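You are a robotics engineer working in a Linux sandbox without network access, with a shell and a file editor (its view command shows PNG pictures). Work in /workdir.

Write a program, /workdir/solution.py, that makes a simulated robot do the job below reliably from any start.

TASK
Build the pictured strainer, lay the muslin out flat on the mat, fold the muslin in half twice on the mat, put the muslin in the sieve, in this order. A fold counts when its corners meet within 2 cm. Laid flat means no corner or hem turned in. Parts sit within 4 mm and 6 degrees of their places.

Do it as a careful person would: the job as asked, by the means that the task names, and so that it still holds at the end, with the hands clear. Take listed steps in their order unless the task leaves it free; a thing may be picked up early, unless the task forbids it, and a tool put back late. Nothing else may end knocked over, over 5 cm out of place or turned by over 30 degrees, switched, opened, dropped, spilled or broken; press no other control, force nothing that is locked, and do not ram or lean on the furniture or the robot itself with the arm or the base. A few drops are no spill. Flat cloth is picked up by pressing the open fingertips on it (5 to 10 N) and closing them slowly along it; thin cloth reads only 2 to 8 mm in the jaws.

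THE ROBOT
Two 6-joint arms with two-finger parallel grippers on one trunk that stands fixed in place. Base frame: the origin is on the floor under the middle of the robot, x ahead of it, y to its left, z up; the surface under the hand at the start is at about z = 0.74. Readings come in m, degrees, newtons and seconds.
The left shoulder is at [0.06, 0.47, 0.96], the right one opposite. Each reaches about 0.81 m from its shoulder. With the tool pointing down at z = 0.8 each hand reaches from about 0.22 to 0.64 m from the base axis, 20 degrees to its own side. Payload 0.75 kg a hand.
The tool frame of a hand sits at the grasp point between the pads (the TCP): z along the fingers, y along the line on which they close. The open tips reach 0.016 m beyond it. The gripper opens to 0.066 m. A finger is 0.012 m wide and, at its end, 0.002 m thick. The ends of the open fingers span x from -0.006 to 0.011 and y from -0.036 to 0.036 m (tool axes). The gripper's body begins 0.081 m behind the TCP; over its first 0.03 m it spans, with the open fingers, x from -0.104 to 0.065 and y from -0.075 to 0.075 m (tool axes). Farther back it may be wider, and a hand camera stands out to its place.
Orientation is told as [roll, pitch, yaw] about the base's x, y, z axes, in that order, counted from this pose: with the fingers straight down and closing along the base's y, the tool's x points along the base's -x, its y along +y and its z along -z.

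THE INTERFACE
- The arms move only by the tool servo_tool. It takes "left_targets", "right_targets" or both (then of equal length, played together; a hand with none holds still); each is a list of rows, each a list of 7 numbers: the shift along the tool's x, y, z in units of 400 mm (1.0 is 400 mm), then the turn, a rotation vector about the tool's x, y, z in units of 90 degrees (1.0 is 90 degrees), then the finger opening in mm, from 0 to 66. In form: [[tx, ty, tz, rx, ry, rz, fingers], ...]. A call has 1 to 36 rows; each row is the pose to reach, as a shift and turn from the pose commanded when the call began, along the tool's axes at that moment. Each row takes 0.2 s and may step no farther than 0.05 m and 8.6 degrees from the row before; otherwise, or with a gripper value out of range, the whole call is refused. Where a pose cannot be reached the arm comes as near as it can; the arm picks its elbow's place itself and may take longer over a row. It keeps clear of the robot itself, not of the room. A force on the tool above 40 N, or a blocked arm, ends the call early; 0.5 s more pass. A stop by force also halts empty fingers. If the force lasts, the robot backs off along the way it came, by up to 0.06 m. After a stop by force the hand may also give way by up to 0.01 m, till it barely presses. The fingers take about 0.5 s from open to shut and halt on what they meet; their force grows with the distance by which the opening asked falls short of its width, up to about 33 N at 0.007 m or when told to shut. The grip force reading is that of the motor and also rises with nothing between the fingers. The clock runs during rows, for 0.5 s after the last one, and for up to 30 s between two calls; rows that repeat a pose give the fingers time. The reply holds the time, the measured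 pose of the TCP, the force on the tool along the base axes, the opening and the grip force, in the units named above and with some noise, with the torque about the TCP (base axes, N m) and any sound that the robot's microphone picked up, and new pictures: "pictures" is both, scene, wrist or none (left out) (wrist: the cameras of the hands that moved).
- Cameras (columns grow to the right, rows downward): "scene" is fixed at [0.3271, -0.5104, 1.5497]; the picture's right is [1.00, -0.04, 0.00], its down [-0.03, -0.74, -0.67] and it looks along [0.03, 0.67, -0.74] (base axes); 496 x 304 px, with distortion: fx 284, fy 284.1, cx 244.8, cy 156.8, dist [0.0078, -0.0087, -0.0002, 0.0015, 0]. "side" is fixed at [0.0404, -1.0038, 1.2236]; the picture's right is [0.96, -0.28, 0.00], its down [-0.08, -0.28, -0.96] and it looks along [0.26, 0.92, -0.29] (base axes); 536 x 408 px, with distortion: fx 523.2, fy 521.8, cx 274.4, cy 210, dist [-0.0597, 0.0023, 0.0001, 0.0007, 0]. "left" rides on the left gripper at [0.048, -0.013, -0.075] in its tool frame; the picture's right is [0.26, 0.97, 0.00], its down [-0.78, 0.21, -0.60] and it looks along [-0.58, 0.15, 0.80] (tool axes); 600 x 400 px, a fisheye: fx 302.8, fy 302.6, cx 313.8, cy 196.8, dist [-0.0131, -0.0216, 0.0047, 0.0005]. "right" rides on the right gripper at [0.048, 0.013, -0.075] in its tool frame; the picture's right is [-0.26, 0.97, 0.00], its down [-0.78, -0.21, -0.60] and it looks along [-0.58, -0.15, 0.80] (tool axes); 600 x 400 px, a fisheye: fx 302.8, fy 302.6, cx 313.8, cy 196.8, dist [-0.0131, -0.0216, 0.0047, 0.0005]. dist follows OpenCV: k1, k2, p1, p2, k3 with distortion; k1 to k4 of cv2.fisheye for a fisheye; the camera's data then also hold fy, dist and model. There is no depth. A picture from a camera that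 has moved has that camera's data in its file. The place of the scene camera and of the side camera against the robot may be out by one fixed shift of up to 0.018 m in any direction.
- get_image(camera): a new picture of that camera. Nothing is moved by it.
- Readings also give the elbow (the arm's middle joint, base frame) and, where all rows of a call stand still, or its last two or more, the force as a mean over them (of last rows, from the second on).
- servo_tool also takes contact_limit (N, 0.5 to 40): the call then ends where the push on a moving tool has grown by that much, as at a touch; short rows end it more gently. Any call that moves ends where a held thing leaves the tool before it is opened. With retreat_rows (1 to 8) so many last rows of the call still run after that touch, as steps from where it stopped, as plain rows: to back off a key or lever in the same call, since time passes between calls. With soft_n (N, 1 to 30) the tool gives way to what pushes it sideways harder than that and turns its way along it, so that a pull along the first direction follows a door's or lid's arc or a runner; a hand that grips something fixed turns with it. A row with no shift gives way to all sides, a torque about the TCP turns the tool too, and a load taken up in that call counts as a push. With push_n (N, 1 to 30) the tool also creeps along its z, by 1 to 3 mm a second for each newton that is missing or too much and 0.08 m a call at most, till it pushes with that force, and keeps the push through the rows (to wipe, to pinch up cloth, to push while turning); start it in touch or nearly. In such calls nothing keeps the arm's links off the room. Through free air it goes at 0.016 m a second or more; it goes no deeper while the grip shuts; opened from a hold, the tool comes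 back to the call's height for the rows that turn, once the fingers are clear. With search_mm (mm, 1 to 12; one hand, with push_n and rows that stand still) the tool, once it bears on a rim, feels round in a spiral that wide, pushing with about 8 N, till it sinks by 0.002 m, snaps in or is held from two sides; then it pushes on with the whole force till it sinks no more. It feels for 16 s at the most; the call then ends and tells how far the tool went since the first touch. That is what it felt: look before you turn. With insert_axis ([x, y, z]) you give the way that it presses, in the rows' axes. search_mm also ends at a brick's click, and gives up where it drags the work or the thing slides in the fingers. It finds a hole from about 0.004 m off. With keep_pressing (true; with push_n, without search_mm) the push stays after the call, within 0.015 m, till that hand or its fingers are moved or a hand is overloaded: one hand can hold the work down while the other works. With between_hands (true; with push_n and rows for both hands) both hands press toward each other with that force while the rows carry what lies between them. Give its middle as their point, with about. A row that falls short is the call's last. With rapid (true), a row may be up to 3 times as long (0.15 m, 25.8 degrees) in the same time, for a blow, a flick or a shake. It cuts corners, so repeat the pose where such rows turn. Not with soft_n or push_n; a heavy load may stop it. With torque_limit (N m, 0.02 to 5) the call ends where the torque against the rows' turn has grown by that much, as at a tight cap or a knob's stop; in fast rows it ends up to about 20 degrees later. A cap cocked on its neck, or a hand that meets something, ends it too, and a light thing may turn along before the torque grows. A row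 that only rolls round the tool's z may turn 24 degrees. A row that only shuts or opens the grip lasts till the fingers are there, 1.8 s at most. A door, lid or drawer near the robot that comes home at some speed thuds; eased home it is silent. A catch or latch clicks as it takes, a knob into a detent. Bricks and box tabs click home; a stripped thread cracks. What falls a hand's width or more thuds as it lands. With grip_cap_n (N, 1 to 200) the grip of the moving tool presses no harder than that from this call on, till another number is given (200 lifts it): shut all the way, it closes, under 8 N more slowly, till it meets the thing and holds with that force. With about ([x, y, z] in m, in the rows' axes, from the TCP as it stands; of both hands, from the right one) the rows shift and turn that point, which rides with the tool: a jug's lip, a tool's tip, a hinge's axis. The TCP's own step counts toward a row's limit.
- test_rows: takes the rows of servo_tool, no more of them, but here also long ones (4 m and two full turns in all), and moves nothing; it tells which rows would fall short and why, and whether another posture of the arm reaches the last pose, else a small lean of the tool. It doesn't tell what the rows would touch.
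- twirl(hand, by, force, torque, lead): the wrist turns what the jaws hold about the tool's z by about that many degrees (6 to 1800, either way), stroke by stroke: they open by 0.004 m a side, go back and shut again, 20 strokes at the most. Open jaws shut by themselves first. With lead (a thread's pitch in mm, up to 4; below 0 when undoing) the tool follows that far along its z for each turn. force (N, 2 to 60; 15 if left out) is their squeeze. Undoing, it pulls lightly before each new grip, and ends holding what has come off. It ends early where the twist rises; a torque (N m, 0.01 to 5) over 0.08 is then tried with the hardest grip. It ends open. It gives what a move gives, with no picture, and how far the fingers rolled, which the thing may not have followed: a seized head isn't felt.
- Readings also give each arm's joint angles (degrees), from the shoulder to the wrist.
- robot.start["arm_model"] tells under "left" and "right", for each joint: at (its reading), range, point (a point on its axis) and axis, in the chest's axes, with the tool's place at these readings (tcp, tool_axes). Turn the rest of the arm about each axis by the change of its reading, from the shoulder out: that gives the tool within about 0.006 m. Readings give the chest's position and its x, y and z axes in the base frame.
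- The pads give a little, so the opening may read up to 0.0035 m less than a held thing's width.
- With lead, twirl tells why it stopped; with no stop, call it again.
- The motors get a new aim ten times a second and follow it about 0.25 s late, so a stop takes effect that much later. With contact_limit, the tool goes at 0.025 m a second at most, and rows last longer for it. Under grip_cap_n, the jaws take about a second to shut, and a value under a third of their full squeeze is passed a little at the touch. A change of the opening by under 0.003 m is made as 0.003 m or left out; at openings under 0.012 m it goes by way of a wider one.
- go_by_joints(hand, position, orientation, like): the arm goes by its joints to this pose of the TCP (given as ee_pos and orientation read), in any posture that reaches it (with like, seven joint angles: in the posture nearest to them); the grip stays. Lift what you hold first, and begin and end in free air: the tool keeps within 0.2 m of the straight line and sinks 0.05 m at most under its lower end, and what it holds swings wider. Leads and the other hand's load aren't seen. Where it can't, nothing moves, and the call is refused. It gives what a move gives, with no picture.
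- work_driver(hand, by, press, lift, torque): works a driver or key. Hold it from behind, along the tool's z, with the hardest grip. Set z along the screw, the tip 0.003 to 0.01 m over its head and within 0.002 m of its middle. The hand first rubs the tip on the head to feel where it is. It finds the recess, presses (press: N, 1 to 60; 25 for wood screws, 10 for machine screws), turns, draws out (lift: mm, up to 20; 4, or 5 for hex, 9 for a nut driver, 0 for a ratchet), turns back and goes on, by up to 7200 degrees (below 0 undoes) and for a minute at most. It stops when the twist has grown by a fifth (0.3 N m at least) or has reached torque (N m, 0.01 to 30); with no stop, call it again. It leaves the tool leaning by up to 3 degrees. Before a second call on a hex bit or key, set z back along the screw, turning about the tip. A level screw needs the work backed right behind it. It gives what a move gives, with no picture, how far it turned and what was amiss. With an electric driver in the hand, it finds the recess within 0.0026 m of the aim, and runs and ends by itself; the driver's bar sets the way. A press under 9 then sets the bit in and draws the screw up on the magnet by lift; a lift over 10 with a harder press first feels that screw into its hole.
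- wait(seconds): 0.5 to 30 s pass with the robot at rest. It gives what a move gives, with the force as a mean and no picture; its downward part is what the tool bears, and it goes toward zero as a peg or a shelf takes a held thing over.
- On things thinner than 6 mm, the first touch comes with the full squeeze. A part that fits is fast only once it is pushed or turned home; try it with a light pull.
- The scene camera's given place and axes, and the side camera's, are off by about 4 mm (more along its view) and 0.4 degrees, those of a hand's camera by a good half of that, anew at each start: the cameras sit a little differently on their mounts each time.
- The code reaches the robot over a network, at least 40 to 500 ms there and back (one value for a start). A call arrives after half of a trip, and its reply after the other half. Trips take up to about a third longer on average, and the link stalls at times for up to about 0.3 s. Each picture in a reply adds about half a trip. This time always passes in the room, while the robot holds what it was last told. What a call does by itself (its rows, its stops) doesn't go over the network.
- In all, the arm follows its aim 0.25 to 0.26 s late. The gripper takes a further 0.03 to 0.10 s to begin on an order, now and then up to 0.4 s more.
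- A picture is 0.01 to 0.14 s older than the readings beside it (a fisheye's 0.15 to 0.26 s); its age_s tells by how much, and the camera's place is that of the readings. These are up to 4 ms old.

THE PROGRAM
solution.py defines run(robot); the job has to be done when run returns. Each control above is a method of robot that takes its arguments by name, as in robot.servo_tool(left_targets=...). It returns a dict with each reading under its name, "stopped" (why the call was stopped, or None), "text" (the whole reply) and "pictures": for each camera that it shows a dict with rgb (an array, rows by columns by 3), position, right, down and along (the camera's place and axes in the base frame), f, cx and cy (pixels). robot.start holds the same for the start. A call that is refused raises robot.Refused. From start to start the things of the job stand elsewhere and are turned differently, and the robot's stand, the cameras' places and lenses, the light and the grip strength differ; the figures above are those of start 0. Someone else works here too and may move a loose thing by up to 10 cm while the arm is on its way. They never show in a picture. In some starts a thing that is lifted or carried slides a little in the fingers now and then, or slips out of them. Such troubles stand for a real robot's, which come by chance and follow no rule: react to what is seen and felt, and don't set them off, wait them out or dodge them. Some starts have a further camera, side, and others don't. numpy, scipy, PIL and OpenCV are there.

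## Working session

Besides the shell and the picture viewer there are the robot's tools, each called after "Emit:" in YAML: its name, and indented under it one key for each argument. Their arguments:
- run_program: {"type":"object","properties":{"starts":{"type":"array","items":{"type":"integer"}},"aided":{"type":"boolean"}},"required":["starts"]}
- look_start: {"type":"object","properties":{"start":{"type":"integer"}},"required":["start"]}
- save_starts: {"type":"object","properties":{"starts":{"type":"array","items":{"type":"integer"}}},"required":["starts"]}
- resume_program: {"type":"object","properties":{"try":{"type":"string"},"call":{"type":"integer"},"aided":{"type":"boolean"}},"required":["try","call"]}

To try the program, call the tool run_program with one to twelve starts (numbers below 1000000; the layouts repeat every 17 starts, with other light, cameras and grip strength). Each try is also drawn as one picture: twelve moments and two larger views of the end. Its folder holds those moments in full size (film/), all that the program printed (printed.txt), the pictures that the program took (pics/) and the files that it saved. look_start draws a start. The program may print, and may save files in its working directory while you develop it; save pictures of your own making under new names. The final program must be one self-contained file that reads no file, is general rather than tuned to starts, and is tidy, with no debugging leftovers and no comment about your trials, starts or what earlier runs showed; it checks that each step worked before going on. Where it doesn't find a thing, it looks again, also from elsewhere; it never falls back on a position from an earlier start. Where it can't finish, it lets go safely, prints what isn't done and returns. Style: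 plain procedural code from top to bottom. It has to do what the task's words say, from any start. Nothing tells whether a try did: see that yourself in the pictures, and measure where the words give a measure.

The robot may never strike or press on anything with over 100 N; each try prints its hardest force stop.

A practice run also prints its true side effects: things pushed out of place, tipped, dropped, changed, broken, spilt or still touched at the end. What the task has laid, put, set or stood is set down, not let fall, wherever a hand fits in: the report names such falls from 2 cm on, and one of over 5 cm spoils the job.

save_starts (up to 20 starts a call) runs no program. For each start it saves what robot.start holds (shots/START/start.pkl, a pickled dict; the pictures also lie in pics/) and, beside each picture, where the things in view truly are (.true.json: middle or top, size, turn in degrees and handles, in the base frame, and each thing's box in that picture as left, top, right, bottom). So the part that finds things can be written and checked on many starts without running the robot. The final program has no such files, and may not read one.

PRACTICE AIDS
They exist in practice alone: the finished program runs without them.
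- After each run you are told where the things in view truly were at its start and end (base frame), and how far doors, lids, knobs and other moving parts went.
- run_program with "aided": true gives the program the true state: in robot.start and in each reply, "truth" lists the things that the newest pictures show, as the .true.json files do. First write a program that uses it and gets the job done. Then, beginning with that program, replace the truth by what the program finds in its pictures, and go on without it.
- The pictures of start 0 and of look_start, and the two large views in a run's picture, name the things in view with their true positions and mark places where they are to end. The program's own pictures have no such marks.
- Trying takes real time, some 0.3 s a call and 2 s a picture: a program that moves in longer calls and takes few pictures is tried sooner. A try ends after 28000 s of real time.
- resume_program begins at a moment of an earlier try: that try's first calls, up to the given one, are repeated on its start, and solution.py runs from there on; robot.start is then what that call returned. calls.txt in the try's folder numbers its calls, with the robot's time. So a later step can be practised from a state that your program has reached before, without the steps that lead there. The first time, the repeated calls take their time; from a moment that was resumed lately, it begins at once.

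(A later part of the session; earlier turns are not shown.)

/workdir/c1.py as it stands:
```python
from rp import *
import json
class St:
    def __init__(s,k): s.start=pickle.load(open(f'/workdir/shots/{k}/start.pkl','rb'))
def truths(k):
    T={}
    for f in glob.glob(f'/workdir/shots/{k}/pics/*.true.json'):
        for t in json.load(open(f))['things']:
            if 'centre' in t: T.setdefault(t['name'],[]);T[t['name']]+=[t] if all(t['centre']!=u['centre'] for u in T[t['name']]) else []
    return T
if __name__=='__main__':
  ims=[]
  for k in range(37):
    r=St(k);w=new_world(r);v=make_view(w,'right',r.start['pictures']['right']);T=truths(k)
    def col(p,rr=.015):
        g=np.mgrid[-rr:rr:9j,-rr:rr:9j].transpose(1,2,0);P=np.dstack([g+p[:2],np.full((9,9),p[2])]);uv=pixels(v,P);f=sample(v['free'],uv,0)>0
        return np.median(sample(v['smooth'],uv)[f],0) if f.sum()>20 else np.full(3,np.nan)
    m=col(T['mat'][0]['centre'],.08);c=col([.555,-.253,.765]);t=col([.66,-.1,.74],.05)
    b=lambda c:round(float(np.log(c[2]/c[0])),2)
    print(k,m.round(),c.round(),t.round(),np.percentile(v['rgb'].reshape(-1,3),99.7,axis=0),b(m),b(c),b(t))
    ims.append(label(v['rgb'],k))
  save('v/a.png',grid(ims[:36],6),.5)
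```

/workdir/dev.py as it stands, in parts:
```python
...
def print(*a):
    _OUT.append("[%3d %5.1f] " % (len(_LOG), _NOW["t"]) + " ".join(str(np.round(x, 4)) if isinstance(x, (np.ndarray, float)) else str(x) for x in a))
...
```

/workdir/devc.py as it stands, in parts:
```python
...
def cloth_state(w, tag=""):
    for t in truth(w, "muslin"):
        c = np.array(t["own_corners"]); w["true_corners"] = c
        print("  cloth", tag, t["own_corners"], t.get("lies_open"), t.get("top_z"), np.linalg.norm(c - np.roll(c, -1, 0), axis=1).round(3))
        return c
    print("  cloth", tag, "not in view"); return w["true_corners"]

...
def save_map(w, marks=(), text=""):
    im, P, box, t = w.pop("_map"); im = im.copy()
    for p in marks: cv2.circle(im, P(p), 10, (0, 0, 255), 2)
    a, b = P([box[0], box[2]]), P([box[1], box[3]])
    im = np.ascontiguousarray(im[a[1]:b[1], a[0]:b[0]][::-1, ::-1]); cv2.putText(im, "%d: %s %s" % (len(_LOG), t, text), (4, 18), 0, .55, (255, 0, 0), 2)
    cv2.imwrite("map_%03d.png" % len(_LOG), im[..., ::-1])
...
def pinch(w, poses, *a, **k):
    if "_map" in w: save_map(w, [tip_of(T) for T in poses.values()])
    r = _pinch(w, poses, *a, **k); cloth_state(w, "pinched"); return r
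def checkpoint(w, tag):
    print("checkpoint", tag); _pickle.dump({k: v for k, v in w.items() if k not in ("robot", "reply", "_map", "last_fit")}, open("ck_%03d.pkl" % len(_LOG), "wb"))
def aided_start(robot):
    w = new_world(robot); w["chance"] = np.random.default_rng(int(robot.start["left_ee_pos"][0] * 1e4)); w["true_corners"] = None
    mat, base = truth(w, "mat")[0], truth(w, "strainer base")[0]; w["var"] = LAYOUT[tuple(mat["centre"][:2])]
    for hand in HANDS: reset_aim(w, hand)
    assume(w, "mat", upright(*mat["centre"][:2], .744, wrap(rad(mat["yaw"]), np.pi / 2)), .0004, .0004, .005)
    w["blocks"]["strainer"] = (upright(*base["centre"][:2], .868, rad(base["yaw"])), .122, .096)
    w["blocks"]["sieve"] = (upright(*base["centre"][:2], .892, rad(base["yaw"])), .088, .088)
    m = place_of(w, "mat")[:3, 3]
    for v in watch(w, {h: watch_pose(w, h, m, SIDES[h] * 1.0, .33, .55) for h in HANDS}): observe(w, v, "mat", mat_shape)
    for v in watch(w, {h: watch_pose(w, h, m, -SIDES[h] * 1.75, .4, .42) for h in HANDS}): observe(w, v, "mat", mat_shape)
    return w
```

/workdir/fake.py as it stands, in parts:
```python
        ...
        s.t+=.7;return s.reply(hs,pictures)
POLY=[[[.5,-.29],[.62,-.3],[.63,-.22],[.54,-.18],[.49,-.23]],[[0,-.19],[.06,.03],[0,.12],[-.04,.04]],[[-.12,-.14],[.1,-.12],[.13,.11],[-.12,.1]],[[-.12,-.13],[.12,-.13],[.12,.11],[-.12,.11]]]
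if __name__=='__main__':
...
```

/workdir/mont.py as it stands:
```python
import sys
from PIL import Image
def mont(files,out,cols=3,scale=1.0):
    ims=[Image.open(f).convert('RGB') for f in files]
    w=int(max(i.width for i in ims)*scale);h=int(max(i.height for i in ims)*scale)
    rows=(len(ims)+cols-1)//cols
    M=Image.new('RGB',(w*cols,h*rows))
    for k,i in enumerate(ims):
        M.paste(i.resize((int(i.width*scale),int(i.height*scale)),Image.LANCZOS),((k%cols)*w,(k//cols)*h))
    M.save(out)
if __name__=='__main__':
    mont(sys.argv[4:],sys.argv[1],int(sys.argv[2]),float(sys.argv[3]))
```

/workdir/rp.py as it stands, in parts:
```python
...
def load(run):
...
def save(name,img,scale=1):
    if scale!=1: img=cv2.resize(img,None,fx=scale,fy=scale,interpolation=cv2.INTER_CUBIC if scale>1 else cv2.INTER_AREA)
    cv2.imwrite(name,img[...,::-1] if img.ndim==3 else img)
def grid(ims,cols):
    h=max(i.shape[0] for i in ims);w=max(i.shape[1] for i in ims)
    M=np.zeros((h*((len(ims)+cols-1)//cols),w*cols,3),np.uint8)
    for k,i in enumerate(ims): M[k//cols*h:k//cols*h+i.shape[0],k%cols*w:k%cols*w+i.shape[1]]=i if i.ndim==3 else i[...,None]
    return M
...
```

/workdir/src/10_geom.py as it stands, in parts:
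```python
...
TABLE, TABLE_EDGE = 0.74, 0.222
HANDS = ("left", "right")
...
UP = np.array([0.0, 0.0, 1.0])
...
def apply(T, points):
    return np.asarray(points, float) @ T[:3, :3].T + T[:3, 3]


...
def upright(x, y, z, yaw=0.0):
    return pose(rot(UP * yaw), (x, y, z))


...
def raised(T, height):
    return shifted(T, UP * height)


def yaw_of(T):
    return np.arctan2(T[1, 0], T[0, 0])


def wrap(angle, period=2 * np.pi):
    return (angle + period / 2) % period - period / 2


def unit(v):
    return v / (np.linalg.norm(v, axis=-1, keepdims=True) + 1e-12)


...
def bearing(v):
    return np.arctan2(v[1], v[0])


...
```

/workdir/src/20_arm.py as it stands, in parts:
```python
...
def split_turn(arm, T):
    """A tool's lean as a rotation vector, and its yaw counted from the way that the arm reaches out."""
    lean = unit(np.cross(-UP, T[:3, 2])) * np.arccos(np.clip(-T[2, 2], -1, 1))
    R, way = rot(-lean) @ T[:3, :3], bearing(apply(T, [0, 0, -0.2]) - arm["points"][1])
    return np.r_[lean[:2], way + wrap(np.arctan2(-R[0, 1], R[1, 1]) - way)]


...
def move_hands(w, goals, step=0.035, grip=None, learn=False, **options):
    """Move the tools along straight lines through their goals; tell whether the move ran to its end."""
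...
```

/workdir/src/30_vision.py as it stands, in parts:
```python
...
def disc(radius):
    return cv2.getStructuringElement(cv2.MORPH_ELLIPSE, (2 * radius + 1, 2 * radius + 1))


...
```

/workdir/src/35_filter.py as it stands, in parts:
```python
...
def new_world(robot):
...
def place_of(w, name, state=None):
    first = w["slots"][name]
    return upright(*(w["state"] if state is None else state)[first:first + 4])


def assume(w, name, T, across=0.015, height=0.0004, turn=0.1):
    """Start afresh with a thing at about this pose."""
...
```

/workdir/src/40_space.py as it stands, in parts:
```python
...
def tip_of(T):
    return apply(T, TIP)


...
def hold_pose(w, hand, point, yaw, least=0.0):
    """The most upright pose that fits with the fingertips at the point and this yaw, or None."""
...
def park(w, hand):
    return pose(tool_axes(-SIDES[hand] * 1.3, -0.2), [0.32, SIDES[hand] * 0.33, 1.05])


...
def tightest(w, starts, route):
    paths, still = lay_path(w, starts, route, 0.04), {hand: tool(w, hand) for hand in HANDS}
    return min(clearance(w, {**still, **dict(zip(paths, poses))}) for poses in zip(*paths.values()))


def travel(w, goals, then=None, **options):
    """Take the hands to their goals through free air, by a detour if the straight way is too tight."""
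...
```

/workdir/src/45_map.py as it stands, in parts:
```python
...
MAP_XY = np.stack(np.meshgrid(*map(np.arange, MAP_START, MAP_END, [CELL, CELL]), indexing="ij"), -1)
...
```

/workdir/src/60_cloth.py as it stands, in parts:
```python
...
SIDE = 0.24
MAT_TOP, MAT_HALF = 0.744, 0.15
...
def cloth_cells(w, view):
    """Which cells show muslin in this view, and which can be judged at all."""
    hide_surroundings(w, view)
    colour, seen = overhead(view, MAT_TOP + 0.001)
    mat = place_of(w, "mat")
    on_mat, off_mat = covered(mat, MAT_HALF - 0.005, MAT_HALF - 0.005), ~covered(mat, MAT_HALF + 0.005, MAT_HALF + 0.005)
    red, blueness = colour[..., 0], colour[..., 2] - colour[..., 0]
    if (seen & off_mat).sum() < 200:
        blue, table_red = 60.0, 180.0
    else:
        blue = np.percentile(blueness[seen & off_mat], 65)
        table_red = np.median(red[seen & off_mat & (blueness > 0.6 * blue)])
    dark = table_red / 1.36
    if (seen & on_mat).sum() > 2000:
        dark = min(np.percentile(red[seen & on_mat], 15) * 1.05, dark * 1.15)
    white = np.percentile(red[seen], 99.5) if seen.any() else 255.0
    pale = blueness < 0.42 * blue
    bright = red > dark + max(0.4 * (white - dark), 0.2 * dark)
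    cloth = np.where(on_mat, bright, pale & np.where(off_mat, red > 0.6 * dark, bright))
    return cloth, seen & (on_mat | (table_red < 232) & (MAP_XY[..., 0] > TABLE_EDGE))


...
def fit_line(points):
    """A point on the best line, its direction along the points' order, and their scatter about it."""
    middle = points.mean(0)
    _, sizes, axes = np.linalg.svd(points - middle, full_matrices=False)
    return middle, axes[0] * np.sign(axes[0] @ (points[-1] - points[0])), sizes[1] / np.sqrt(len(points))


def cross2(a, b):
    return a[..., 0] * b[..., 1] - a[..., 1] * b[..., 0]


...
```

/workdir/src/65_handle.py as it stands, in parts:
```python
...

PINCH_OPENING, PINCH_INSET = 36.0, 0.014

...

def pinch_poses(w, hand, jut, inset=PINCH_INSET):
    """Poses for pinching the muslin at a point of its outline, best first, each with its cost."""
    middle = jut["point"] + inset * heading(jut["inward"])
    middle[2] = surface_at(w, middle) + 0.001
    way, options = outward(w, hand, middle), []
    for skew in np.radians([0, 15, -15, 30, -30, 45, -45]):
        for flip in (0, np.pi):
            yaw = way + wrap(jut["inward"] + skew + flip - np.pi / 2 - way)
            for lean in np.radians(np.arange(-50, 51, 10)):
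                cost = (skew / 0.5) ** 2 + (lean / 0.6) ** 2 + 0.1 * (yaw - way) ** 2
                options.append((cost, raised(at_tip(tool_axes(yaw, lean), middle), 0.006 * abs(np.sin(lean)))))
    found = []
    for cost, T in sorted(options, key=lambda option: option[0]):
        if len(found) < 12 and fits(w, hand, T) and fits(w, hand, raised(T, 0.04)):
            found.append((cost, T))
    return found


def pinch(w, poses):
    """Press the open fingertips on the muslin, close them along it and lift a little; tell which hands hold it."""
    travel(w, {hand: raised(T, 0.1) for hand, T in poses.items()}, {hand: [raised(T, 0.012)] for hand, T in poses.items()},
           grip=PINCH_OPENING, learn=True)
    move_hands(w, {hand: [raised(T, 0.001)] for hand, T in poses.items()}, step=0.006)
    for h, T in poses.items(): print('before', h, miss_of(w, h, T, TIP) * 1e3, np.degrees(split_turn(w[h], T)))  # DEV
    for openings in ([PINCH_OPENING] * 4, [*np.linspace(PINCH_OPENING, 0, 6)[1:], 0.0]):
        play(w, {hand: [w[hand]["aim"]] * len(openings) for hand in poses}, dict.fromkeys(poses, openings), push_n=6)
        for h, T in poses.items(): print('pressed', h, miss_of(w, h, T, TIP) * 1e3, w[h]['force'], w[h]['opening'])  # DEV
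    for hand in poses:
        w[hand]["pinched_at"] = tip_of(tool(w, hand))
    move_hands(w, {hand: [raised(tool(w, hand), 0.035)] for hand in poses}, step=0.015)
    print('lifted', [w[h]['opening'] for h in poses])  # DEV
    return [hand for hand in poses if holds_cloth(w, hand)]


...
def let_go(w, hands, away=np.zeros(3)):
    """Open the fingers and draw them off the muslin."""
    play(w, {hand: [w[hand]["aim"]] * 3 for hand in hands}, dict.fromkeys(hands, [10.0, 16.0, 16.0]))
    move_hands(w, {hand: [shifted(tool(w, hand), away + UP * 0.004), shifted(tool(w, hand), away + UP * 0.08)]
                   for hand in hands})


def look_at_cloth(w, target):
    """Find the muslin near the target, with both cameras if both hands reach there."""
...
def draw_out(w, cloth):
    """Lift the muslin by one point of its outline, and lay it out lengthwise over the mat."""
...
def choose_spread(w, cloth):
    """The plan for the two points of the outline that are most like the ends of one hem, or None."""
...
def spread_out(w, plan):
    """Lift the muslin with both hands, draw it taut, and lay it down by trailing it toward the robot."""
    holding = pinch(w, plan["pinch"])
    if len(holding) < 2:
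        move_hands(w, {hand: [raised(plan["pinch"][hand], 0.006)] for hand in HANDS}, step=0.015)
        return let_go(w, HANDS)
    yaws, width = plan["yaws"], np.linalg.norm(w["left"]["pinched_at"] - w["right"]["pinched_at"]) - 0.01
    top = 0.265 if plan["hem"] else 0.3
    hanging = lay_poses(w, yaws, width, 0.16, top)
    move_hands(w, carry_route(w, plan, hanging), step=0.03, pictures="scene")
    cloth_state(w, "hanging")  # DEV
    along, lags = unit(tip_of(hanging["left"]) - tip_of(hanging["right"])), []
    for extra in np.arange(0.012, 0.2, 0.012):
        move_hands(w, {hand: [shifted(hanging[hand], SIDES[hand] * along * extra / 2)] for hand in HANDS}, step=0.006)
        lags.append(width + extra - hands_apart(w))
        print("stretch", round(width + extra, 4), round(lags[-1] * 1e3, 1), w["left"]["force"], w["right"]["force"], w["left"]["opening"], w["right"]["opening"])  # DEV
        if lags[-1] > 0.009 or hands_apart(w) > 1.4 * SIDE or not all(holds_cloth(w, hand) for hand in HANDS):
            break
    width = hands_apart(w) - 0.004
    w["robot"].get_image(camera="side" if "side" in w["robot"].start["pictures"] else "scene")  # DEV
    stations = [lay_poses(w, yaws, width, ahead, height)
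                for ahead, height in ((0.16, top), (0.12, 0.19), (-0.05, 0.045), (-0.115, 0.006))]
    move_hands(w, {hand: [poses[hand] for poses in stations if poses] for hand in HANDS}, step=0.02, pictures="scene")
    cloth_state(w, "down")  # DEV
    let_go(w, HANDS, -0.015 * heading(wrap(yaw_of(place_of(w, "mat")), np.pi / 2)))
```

View /workdir/start0/pics/000_scene.png

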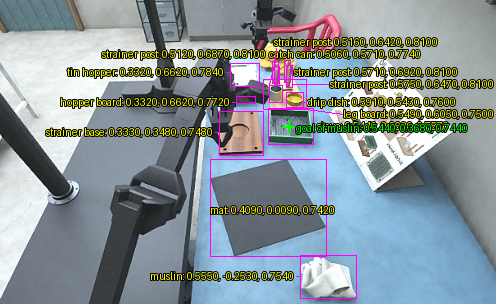

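```bash
cd /workdir && ls runs/009_start2/pics runs/007_start0/pics | tr '\n' ' '; grep -v observe runs/009_start2/log.txt | cut -c1-200 | head -70; python3 mont.py v/a.png 3 1 runs/009_start2/map_*.png runs/009_start0/map_008.png
```

```text
runs/007_start0/pics: 000_left.json 000_left.png 000_right.json 000_right.png 000_scene.json 000_scene.png 000_side.json 000_side.png 005_right.json 005_right.png 007_right.json 007_right.png 010_right.json 010_right.png 012_right.json 012_right.png 016_right.json 016_right.png 018_right.json 018_right.png 021_right.json 021_right.png 023_right.json 023_right.png 026_right.json 026_right.png 027_right.json 027_right.png 027_scene.json 027_scene.png 028_right.json 028_right.png 028_scene.json 028_scene.png 029_side.json 029_side.png 031_scene.json 031_scene.png  runs/009_start2/pics: 000_left.json 000_left.png 000_right.json 000_right.png 000_scene.json 000_scene.png 000_side.json 000_side.png 003_left.json 003_left.png 003_right.json 003_right.png 005_left.json 005_left.png 005_right.json 005_right.png 007_left.json 007_left.png 007_right.json 007_right.png 023_left.json 023_left.png 023_right.json 023_right.png 035_left.json 035_left.png 035_right.json 035_right.png 037_left.json 037_left.png 037_right.json 037_right.png 049_left.json 049_left.png 049_right.json 049_right.png 051_left.json 051_left.png 051_right.json 051_right.png 059_scene.json 059_scene.png 066_side.json 066_side.png 067_scene.json 067_scene.png 070_left.json 070_left.png 070_right.json 070_right.png 072_left.json 072_left.png 072_right.json 072_right.png 073_left.json 073_left.png 073_right.json 073_right.png [  4  13.1] checkpoint 0
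[  5  17.0]   cloth seen 0.21 [[0.544, -0.183, 0.741], [0.49, -0.228, 0.741], [0.584, -0.291, 0.767], [0.629, -0.221, 0.741]] 0.22 0.789 [0.07  0.116 0.087 0.093]
[  8  24.5] before right [1.9847 0.6537 8.6937] [ 0.     -0.     98.5641]
[  9  25.9] pressed right [4.6308 2.0325 6.7628] [-3.65 -1.57  4.7 ] 0.0356
[ 10  28.9] pressed right [6.7667 2.7419 6.7299] [-1.26 -0.6   7.25] 0.0023
[ 11  30.9] lifted [0.0022]
[ 11  30.9]   cloth pinched [[0.531, -0.187, 0.741], [0.479, -0.231, 0.741], [0.604, -0.285, 0.75], [0.621, -0.215, 0.741]] 0.22 0.781 [0.068 0.136 0.073 0.094]
[ 15  44.9]   cloth  [[0.366, 0.02, 0.745], [0.364, -0.097, 0.742], [0.444, -0.062, 0.765], [0.418, 0.02, 0.745]] 0.31 0.784 [0.117 0.09  0.088 0.052]
[ 15  44.9] checkpoint 1
[ 16  48.8]   cloth seen 0.32 [[0.366, 0.02, 0.745], [0.364, -0.097, 0.742], [0.444, -0.062, 0.765], [0.418, 0.02, 0.745]] 0.31 0.784 [0.117 0.09  0.088 0.052]
[ 16  48.8] plan 0.8832 False 0.1877 [  71.429 -108.571]
[ 18  59.2] before left [ 0.734  -1.4973  3.3527] [ 0.     -0.     21.9444]
[ 18  59.2] before right [0.0107 2.3832 5.338 ] [  0.      -0.     -17.7445]
[ 19  60.7] pressed left [ 2.5556 -3.8298  1.4084] [-0.12 -0.15  1.27] 0.036
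[ 19  60.7] pressed right [-0.4613  1.367   5.4017] [-1.24 -1.91 10.84] 0.0361
[ 20  68.8] pressed left [ 4.6707 -5.9624  0.8665] [-1.9   2.74  7.64] 0.0
[ 20  68.8] pressed right [-0.813   2.5948  5.6217] [0.49 0.62 7.8 ] 0.0075
[ 21  70.8] lifted [0.0, 0.0074]
[ 21  70.8]   cloth pinched [[0.37, 0.01, 0.745], [0.369, -0.104, 0.741], [0.444, -0.071, 0.766], [0.42, 0.017, 0.745]] 0.32 0.785 [0.114 0.086 0.094 0.05 ]
[ 24  76.5]   cloth  [[0.371, 0.011, 0.745], [0.37, -0.101, 0.741], [0.439, -0.071, 0.768], [0.421, 0.017, 0.745]] 0.33 0.779 [0.112 0.08  0.093 0.05 ]
[ 24  76.5] checkpoint 2
[ 26  88.2]   cloth seen 0.32 [[0.371, 0.011, 0.745], [0.37, -0.101, 0.741], [0.439, -0.071, 0.768], [0.421, 0.017, 0.745]] 0.33 0.779 [0.112 0.08  0.093 0.05 ]
[ 26  88.2] plan 1.0528 False 0.1847 [71.4292 71.4292]
[ 28  95.5] before left [-1.6407  1.0067  0.9662] [ 0.     -0.     20.6388]
[ 28  95.5] before right [ 0.0385 -0.0291  4.2347] [ 0.     -0.     17.4055]
[ 29  97.0] pressed left [-1.6388  0.8072  1.0655] [-4.1   5.6   8.14] 0.0354
[ 29  97.0] pressed right [-0.5046 -0.9077  4.4137] [ 0.81 -0.2  10.51] 0.036
[ 30  99.9] pressed left [ 0.393  -2.3168  0.7095] [-0.43 -0.05  7.86] 0.0
[ 30  99.9] pressed right [-0.7856 -0.5897  4.2226] [-0.71 -0.45  6.4 ] 0.0022
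[ 31 101.9] lifted [0.0, 0.0021]
[ 31 101.9]   cloth pinched [[0.369, 0.013, 0.745], [0.363, -0.126, 0.741], [0.433, -0.083, 0.772], [0.421, 0.021, 0.745]] 0.33 0.784 [0.139 0.088 0.108 0.053]
[ 34 107.8]   cloth  [[0.374, 0.009, 0.745], [0.363, -0.125, 0.741], [0.432, -0.081, 0.772], [0.421, 0.02, 0.745]] 0.34 0.773 [0.135 0.088 0.105 0.048]
[ 34 107.8] checkpoint 3
[ 36 119.4]   cloth seen 0.34 [[0.374, 0.009, 0.745], [0.363, -0.125, 0.741], [0.432, -0.081, 0.772], [0.421, 0.02, 0.745]] 0.34 0.773 [0.135 0.088 0.105 0.048]
[ 36 119.4] plan 0.4668 False 0.1801 [-108.5606   71.4394]
[ 38 126.1] before left [0.9614 3.2091 0.7494] [ 0.0964 -9.9995  0.5523]
[ 38 126.1] before right [1.6277 0.5661 4.2452] [ 0.     -0.     52.8629]
[ 39 127.6] pressed left [0.526  3.732  0.9593] [-1.04  2.32 11.62] 0.0354
[ 39 127.6] pressed right [ 0.141  -0.7298  4.607 ] [ 0.75  0.69 12.01] 0.0359
[ 40 136.0] pressed left [-0.101   0.6768  0.6298] [ 0.16 -1.41  7.86] 0.002
[ 40 136.0] pressed right [-0.5554 -0.8925  5.0066] [0.86 1.22 7.72] 0.0088
[ 41 138.2] lifted [0.002, 0.0023]
[ 41 138.2]   cloth pinched [[0.37, 0.008, 0.745], [0.371, -0.131, 0.741], [0.458, -0.088, 0.77], [0.414, 0.009, 0.765]] 0.34 0.786 [0.139 0.101 0.107 0.048]
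[ 42 143.9]   cloth hanging [[0.57, -0.027, 0.83], [0.495, -0.122, 0.943], [0.568, -0.015, 1.024], [0.589, 0.066, 1.027]] 0.18 1.051 [0.166 0.153 0.084 0.219]
[ 43 146.0] stretch 0.1802 1.1 [ 4.8 -4.8  2.5] [1.7 1.7 1.4] 0.0018 0.0023
[ 44 148.3] stretch 0.1922 2.3 [-2.8  0.7 -2.5] [ 0.2 -0.5 -0.4] 0.0018 0.0023
[ 45 150.6] stretch 0.2042 3.8 [ 5.4 -4.9  0.9] [1.2 1.6 0.1] 0.0018 0.0023
[ 46 153.1] stretch 0.2162 5.1 [-1.8  0.2 -0.9] [3.5 3.8 1.2] 0.0018 0.0023
[ 47 155.6] stretch 0.2282 9.8 [ 2.5 -5.6  1.4] [2.  3.7 0.4] 0.0018 0.0023
[ 49 162.4]   cloth down [[0.47, 0.02, 0.748], [0.305, -0.095, 0.747], [0.213, 0.019, 0.741], [0.337, 0.18, 0.747]] 0.58 0.778 [0.201 0.147 0.203 0.208]
[ 51 166.8]   cloth  [[0.468, 0.017, 0.748], [0.31, -0.095, 0.741], [0.252, 0.081, 0.744], [0.331, 0.191, 0.745]] 0.67 0.777 [0.194 0.185 0.135 0.221]
[ 51 166.8] checkpoint 4
[ 54 179.4]   cloth seen 0.66 [[0.468, 0.017, 0.748], [0.31, -0.095, 0.741], [0.252, 0.081, 0.744], [0.331, 0.191, 0.745]] 0.67 0.777 [0.194 0.185 0.135 0.221]
```

View /workdir/v/a.png

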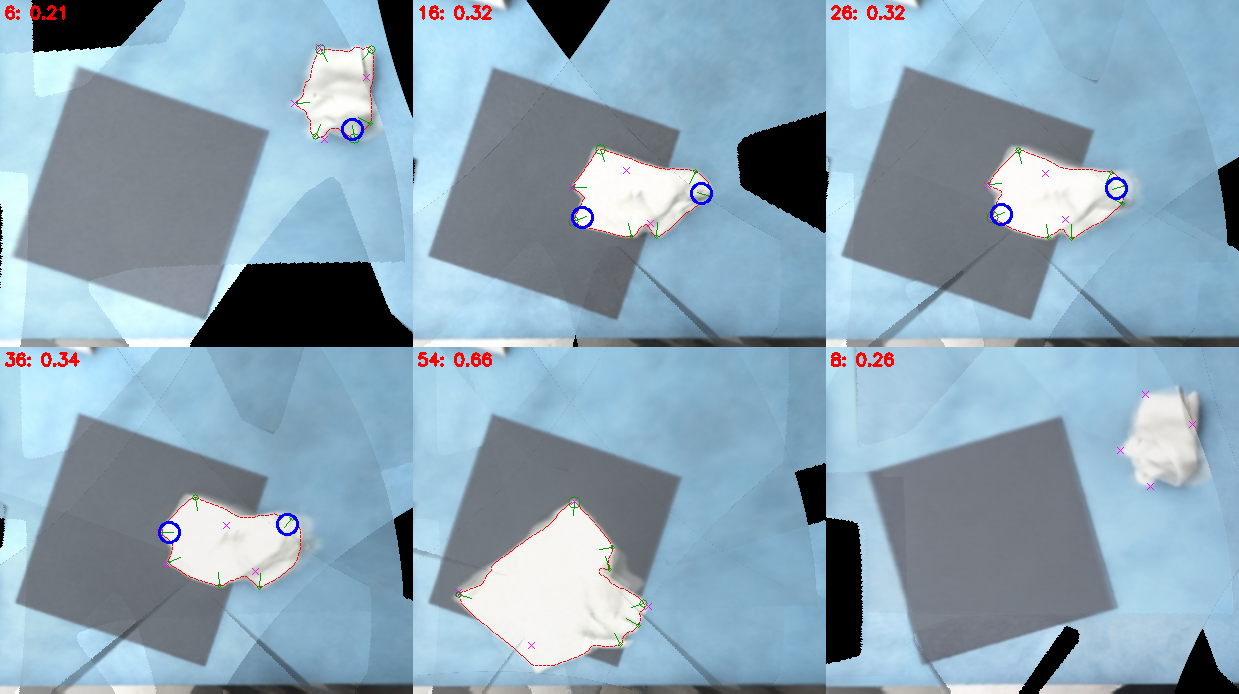

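```bash
cd /workdir && python3 - <<'E'
exec(open('rp.py').read())
r='runs/009_start2/pics/'
ims=[cv2.imread(r+f)[...,::-1] for f in ['066_side.png','072_right.png','073_right.png','073_left.png']]
save('v/a.png',grid(ims,2),1.2)
E
```

```text
(no output)
```

View /workdir/v/a.png

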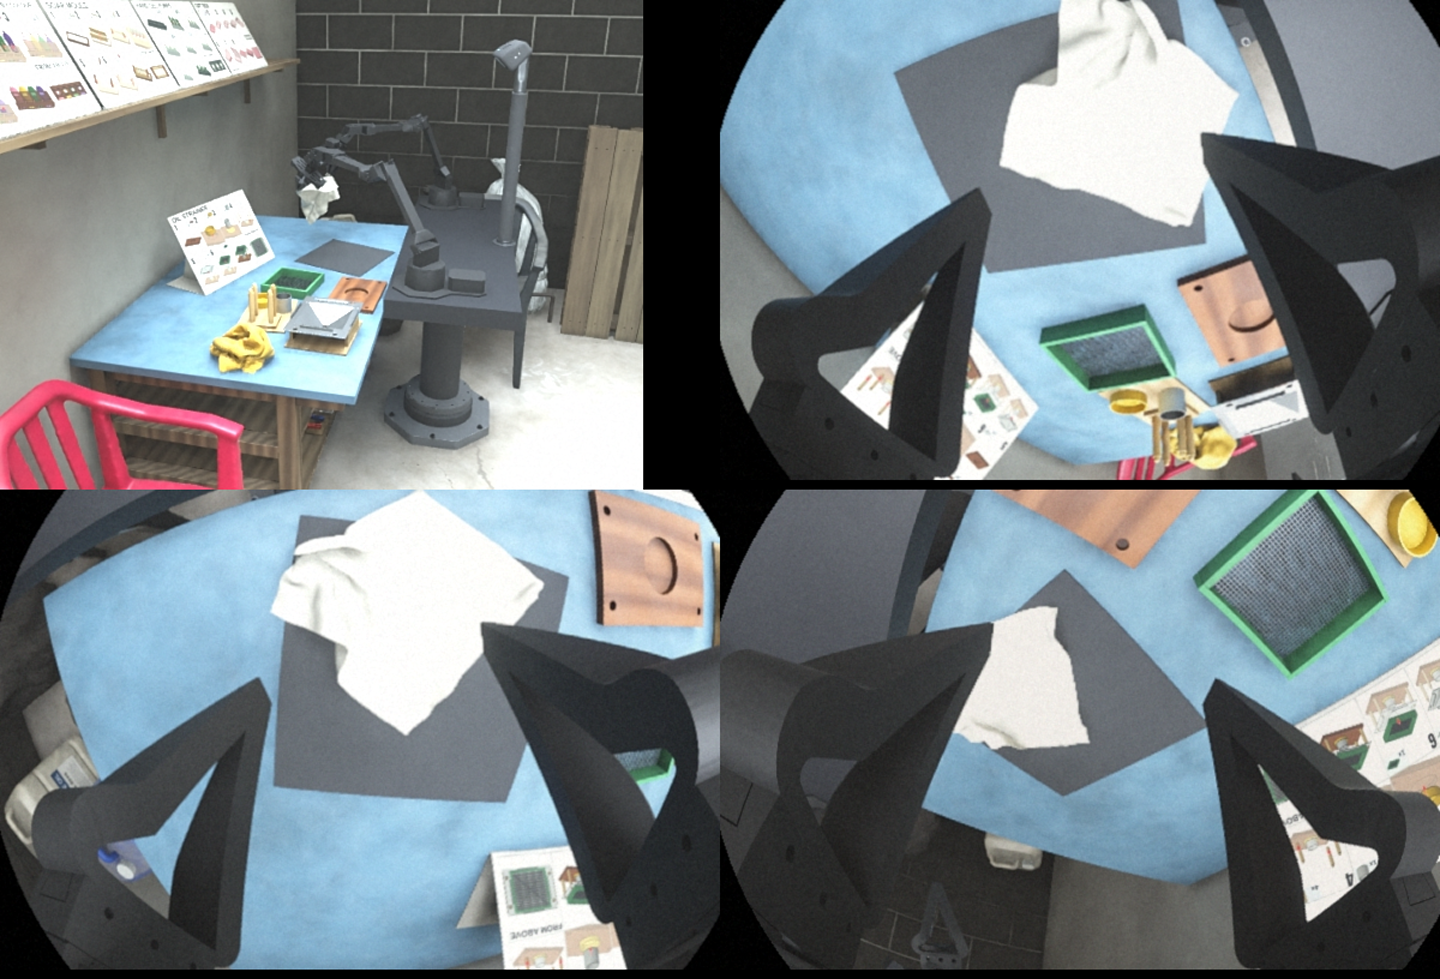

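```bash
cd /workdir && python3 - <<'E'
import re
s=open('src/60_cloth.py').read()
s=s.replace('''    return cloth, seen & (on_mat | (table_red < 232) & (MAP_XY[..., 0] > TABLE_EDGE))
''','''    arm = cv2.dilate((red < 0.6 * dark).astype(np.uint8), disc(2)) > 0
    beside = MAP_XY[..., 1] < w["cloth_limit"]
    return cloth, seen & ~arm & beside & (on_mat | (table_red < 232) & (MAP_XY[..., 0] > TABLE_EDGE))
''')
s+='''

def four_sides(cloth):
    """The corners of the four-sided figure that fits the outline best, counter-clockwise, and the outline's worst miss."""
    outline = cloth["outline"]
    corners = cv2.boxPoints(cv2.minAreaRect(outline.astype(np.float32))).astype(float)
    corners = corners if cross2(corners[1] - corners[0], corners[2] - corners[1]) > 0 else corners[::-1]
    for _ in range(2):
        sides = np.roll(corners, -1, 0) - corners
        depth = cross2(unit(sides), outline[:, None] - corners)
        along = ((outline[:, None] - corners) * sides).sum(2) / (sides ** 2).sum(1)
        lines = []
        for k in range(4):
            own = (np.abs(depth).argmin(1) == k) & (np.abs(along[:, k] - 0.5) < 0.4)
            if own.sum() < 8:
                return corners, 1.0
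            lines.append(fit_line(outline[own][np.argsort(along[own, k])])[:2])
        corners = np.array([a + u * cross2(b - a, v) / cross2(u, v) for (a, u), (b, v) in zip(lines[-1:] + lines, lines)])
    depth = cross2(unit(np.roll(corners, -1, 0) - corners), outline[:, None] - corners)
    missing = np.linalg.norm(outline[:, None] - corners, axis=2).min(0)
    return corners, max(np.abs(depth.min(1)).max(), 0.7 * missing.max())
'''
open('src/60_cloth.py','w').write(s)
s=open('src/65_handle.py').read()
s=s.replace("def pinch_poses(w, hand, jut, inset=PINCH_INSET):","def pinch_poses(w, hand, jut):").replace('jut["point"] + inset * heading','jut["point"] + PINCH_INSET * heading')
s=s.replace("PINCH_OPENING, PINCH_INSET = 36.0, 0.014","PINCH_OPENING, PINCH_INSET, PINCH_PUSH = 36.0, 0.014, 6.0").replace("push_n=6","push_n=PINCH_PUSH")
s=s.replace('''    for extra in np.arange(0.012, 0.2, 0.012):''','''    for extra in np.arange(0.015, 0.2, 0.015):''')
open('src/65_handle.py','w').write(s)
open('src/70_fold.py','w').write('''

# ---------------------------------------------------------------- folding

def fold_route(w, hand, start, goal):
    """The cheapest way for a hand to pinch the hem at `start` and turn it over to `goal`: cost, pinch, arc. Or None."""
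    way, reach = unit(goal - start), np.linalg.norm(goal - start) / 2 - FOLD_SHORT
    best = None
    for cost, T in pinch_poses(w, hand, {"point": start, "inward": bearing(way)})[:4]:
        yaw = split_turn(w[hand], T)[2]
        arc = [hold_pose(w, hand, (start + goal) / 2 - reach * np.cos(angle) * way
                         + UP * (0.008 + FOLD_RISE * reach * np.sin(angle)), yaw) for angle in np.linspace(0.6, np.pi, 6)]
        if all(T is not None for T in arc):
            cost += max(np.linalg.norm(split_turn(w[hand], T)[:2]) / 0.8 for T in arc) ** 2
            if best is None or cost < best[0]:
                best = cost, T, arc
    return best


FOLD_SHORT, FOLD_RISE = 0.014, 0.7


def plan_fold(w, corners, both_hands):
    """Routes by hand for folding the figure with these corners in half across its longer sides, or None."""
    corners, plans = np.c_[corners, np.full(4, MAT_TOP)], []
    for k in range(4):
        a, b, c, d = np.roll(corners, -k, 0)
        if np.linalg.norm(c - b) < 0.8 * SIDE:
            continue
        inset = 0.013 / np.linalg.norm(b - a)
        choices = [dict(zip(HANDS, shares)) for shares in ((inset, 1 - inset), (1 - inset, inset))]
        for shares in choices if both_hands else [{hand: 0.5} for hand in HANDS]:
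            routes = {hand: fold_route(w, hand, a + (b - a) * share, d + (c - d) * share) for hand, share in shares.items()}
            if None not in routes.values() and (not both_hands or tightest(
                    w, {hand: routes[hand][1] for hand in HANDS}, {hand: routes[hand][2] for hand in HANDS}) > 0.008):
                plans.append((sum(route[0] for route in routes.values()), routes))
    print("fold plans", [round(p[0], 2) for p in plans])  # DEV
    return min(plans, key=lambda plan: plan[0])[1] if plans else None


def fold(w, routes):
    """Pinch the hem, turn it over and let it go; tell whether every hand held it."""
    hands = list(routes)
    for hand in HANDS:
        if hand not in hands:
            travel(w, {hand: park(w, hand)})
    if len(pinch(w, {hand: routes[hand][1] for hand in hands})) < len(hands):
        move_hands(w, {hand: [raised(routes[hand][1], 0.006)] for hand in hands}, step=0.015)
        let_go(w, hands)
        return False
    move_hands(w, {hand: routes[hand][2] for hand in hands}, step=0.015, pictures="both")
    cloth_state(w, "turned over")  # DEV
    let_go(w, hands, 0.008 * unit((tip_of(routes[hands[0]][2][-1]) - tip_of(routes[hands[0]][1])) * [1, 1, 0]))
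    return True
''')
s=open('devc.py').read()
s=s.replace('''    m = place_of(w, "mat")[:3, 3]
''','''    m = place_of(w, "mat")[:3, 3]; w["cloth_limit"] = base["centre"][1] - .125
''')
s=s.replace('''w["true_corners"] = c
''','''w["true_corners"] = c; w["open"] = t.get("lies_open")
''')
open('devc.py','w').write(s)
E
cat > t5.py <<'E'

def run(robot):
    global PINCH_OPENING, PINCH_INSET, PINCH_PUSH, jutting_points
    w = aided_start(robot); m = place_of(w, "mat")[:3, 3]; v = w["var"]
    PINCH_OPENING, PINCH_INSET, PINCH_PUSH = [(36., .014, 6.), (36., .014, 9.), (50., .02, 7.), (40., .027, 7.)][v % 4]
    target = np.array([.52, -.22, MAT_TOP])
    plain = jutting_points
    def informed(cloth):
        js = plain(cloth)
        for j in js:
            d = np.linalg.norm(w["true_corners"][:, :2] - j["point"][:2], axis=1)
            j["likeness"] = .9 if d.min() < .012 else .3 * j["likeness"]
            if w["round"] == 0: j["likeness"] += 3 * (d.argmin() == [3, 0, 1][v // 4 % 3] and d.min() < .025)
        return js
    for k in range(7):
        checkpoint(w, k); w["round"] = k
        cloth = look_at_cloth(w, target); cloth_state(w, "seen %.2f" % cloth["share"]); jutting_points = informed
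        corners, miss = four_sides(cloth); print("quad", miss, np.linalg.norm(corners - np.roll(corners, 1, 0), axis=1))
        if miss < .012 and cloth["share"] > .88 or k == 6: break
        plan = choose_spread(w, cloth) if cloth["middle"][1] > -.15 else None
        if plan: print("plan", plan["score"], plan["hem"], plan["width"], np.degrees(list(plan["yaws"].values()))); spread_out(w, plan)
        else: draw_out(w, cloth)
        target = m + [0, -.03, 0] if cloth_state(w).mean(0)[1] > -.15 else cloth["middle"]
    if k < 6:
        for both in (True, False):
            checkpoint(w, "fold")
            fold(w, plan_fold(w, corners, both))
            cloth = look_at_cloth(w, target); cloth_state(w, "seen %.2f" % cloth["share"])
            corners, miss = four_sides(cloth); print("quad", miss, np.linalg.norm(corners - np.roll(corners, 1, 0), axis=1))
    save_map(w)
E
./mk t5.py && python3 - <<'E'
import re
s=open('/workdir/fake.py').read()
s=s.replace("[[-.12,-.13],[.12,-.13],[.12,.11],[-.12,.11]]]","[[-.12,-.13],[.12,-.13],[.12,.11],[-.12,.11]],[[-.12,-.13],[.0,-.13],[.0,.11],[-.12,.11]],[[-.12,-.13],[.0,-.13],[.0,-.01],[-.12,-.01]]]")
open('/workdir/fake.py','w').write(s)
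E
time python3 fake.py 0 5; grep -E "quad|plan|Error|Trace" /tmp/fk/log.txt
```

```text
start 0
Traceback (most recent call last):
  File "solution.py", line 1261, in run
    try: _run(_Rec(robot))
         ~~~~^^^^^^^^^^^^^
  File "solution.py", line 1231, in run
    fold(w, plan_fold(w, corners, both))
    ~~~~^^^^^^^^^^^^^^^^^^^^^^^^^^^^^^^^
  File "solution.py", line 1140, in fold
    hands = list(routes)
TypeError: 'NoneType' object is not iterable

wall 4 cpu 4   ~~~~^^^^^^^^^^^^^^^^^^^^^^^^^^^^^^^^
  File "solution.py", line 1140, in fold
    hands = list(routes)
TypeError: 'NoneType' object is not iterable

start 5
Traceback (most recent call last):
  File "solution.py", line 1261, in run
    try: _run(_Rec(robot))
         ~~~~^^^^^^^^^^^^^
  File "solution.py", line 1231, in run
    fold(w, plan_fold(w, corners, both))
    ~~~~^^^^^^^^^^^^^^^^^^^^^^^^^^^^^^^^
  File "solution.py", line 1140, in fold
    hands = list(routes)
TypeError: 'NoneType' object is not iterable

wall 4 cpu 4   ~~~~^^^^^^^^^^^^^^^^^^^^^^^^^^^^^^^^
  File "solution.py", line 1140, in fold
    hands = list(routes)
TypeError: 'NoneType' object is not iterable

[  5  17.1] quad 0.0119 [0.1069 0.1333 0.0878 0.1169]
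[ 16  50.0] quad 1.0 [0.2781 0.0963 0.2781 0.0963]
[ 16  50.0] plan 0.7733 False 0.1939 [-77.0394 -77.0394]
[ 38 105.9] quad 0.0021 [0.2366 0.2188 0.2286 0.2479]
[ 38 105.9] fold plans []
Traceback (most recent call last):
TypeError: 'NoneType' object is not iterable
real	0m9.109s
user	0m8.733s
sys	0m0.314s
```

```bash
cd /workdir && cat > f1.py <<'E'
exec(open('rp.py').read())
from c1 import truths
class R: pass
def world(k):
    r=R();r.start=pickle.load(open(f'shots/{k}/start.pkl','rb'));w=new_world(r);T=truths(k);mat=T['mat'][0];base=T['strainer base'][0]
    assume(w,'mat',upright(*mat['centre'][:2],.744,wrap(np.radians(mat['yaw']),np.pi/2)))
    w["blocks"]["strainer"] = (upright(*base["centre"][:2], .868, np.radians(base["yaw"])), .122, .096)
    w["blocks"]["sieve"] = (upright(*base["centre"][:2], .892, np.radians(base["yaw"])), .088, .088)
    return w
if __name__=='__main__':
  for k in range(17):
    w=world(k);M=place_of(w,'mat');P=lambda x,y:apply(M,[x,y-.012,0])
    out=[]
    for hand,a,b in [('left',P(.12,.107),P(-.12,.107)),('right',P(.12,-.107),P(-.12,-.107)),('left',P(-.12,.107),P(.12,.107)),('right',P(-.12,-.107),P(.12,-.107))]:
        r=fold_route(w,hand,a,b);out.append('-' if r is None else '%.1f (%s)'%(r[0],' '.join('%2.0f'%np.degrees(np.linalg.norm(split_turn(w[hand],T)[:2])) for T in [r[1],r[2][2],r[2][-1]])))
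    print(k,round(np.degrees(yaw_of(M))),out)
E
python3 f1.py
```

```text
0 16 ['0.0 ( 0  0  0)', '0.7 (20  0  0)', '0.0 ( 0  0  0)', '0.2 ( 0  0 15)']
1 3 ['0.1 ( 0  0  0)', '0.4 (10  0  0)', '0.0 ( 0  0  0)', '0.1 ( 0  0 10)']
2 -19 ['0.7 (20  0  0)', '0.0 ( 0  0  0)', '0.2 ( 0  0 10)', '0.0 ( 0  0  0)']
3 -7 ['0.4 (10  0  0)', '0.1 (10  0  0)', '0.1 ( 0  0 10)', '0.0 ( 0  0  5)']
4 -11 ['0.2 (10  0  0)', '0.1 (10  0  0)', '0.1 ( 0  0  5)', '0.0 ( 0  0  0)']
5 13 ['0.0 ( 0  0  0)', '0.5 (20  0  0)', '0.0 ( 0  0  0)', '0.1 ( 0  0 10)']
6 1 ['0.1 ( 0  0  0)', '0.2 (10  0  0)', '0.0 ( 0  0  0)', '0.1 ( 0  0 10)']
7 2 ['0.1 ( 0  0  0)', '0.9 (30  0  0)', '0.0 ( 0  0  0)', '0.2 ( 0  0 20)']
8 7 ['0.1 ( 0  0  0)', '0.4 (10  0  0)', '0.0 ( 0  0  0)', '0.1 ( 0  0 10)']
9 -7 ['0.2 (10  0  0)', '0.1 (10  0  0)', '0.1 ( 0  0  0)', '0.1 ( 0  0 10)']
10 -11 ['0.2 (10  0  0)', '0.0 ( 0  0  0)', '0.1 ( 0  0  5)', '0.0 ( 0  0  0)']
11 2 ['0.1 ( 0  0  0)', '0.4 (20  0  0)', '0.0 ( 0  0  0)', '0.1 ( 0  0 10)']
12 20 ['0.0 ( 0  0  0)', '4.1 (40  5  0)', '0.0 ( 0  0  0)', '0.7 ( 0  5 35)']
13 -8 ['0.2 (10  0  0)', '0.1 ( 0  0  0)', '0.1 ( 0  0  5)', '0.0 ( 0  0  0)']
14 21 ['0.0 ( 0  0  0)', '2.0 (30  0  0)', '0.0 ( 0  0  0)', '0.3 ( 0  0 20)']
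15 7 ['0.1 ( 0  0  0)', '0.4 (20  0  0)', '0.0 ( 0  0  0)', '0.1 ( 0  0 10)']
16 -7 ['0.2 (10  0  0)', '0.2 (10  0  0)', '0.1 ( 0  0  5)', '0.1 ( 0  0 10)']
```

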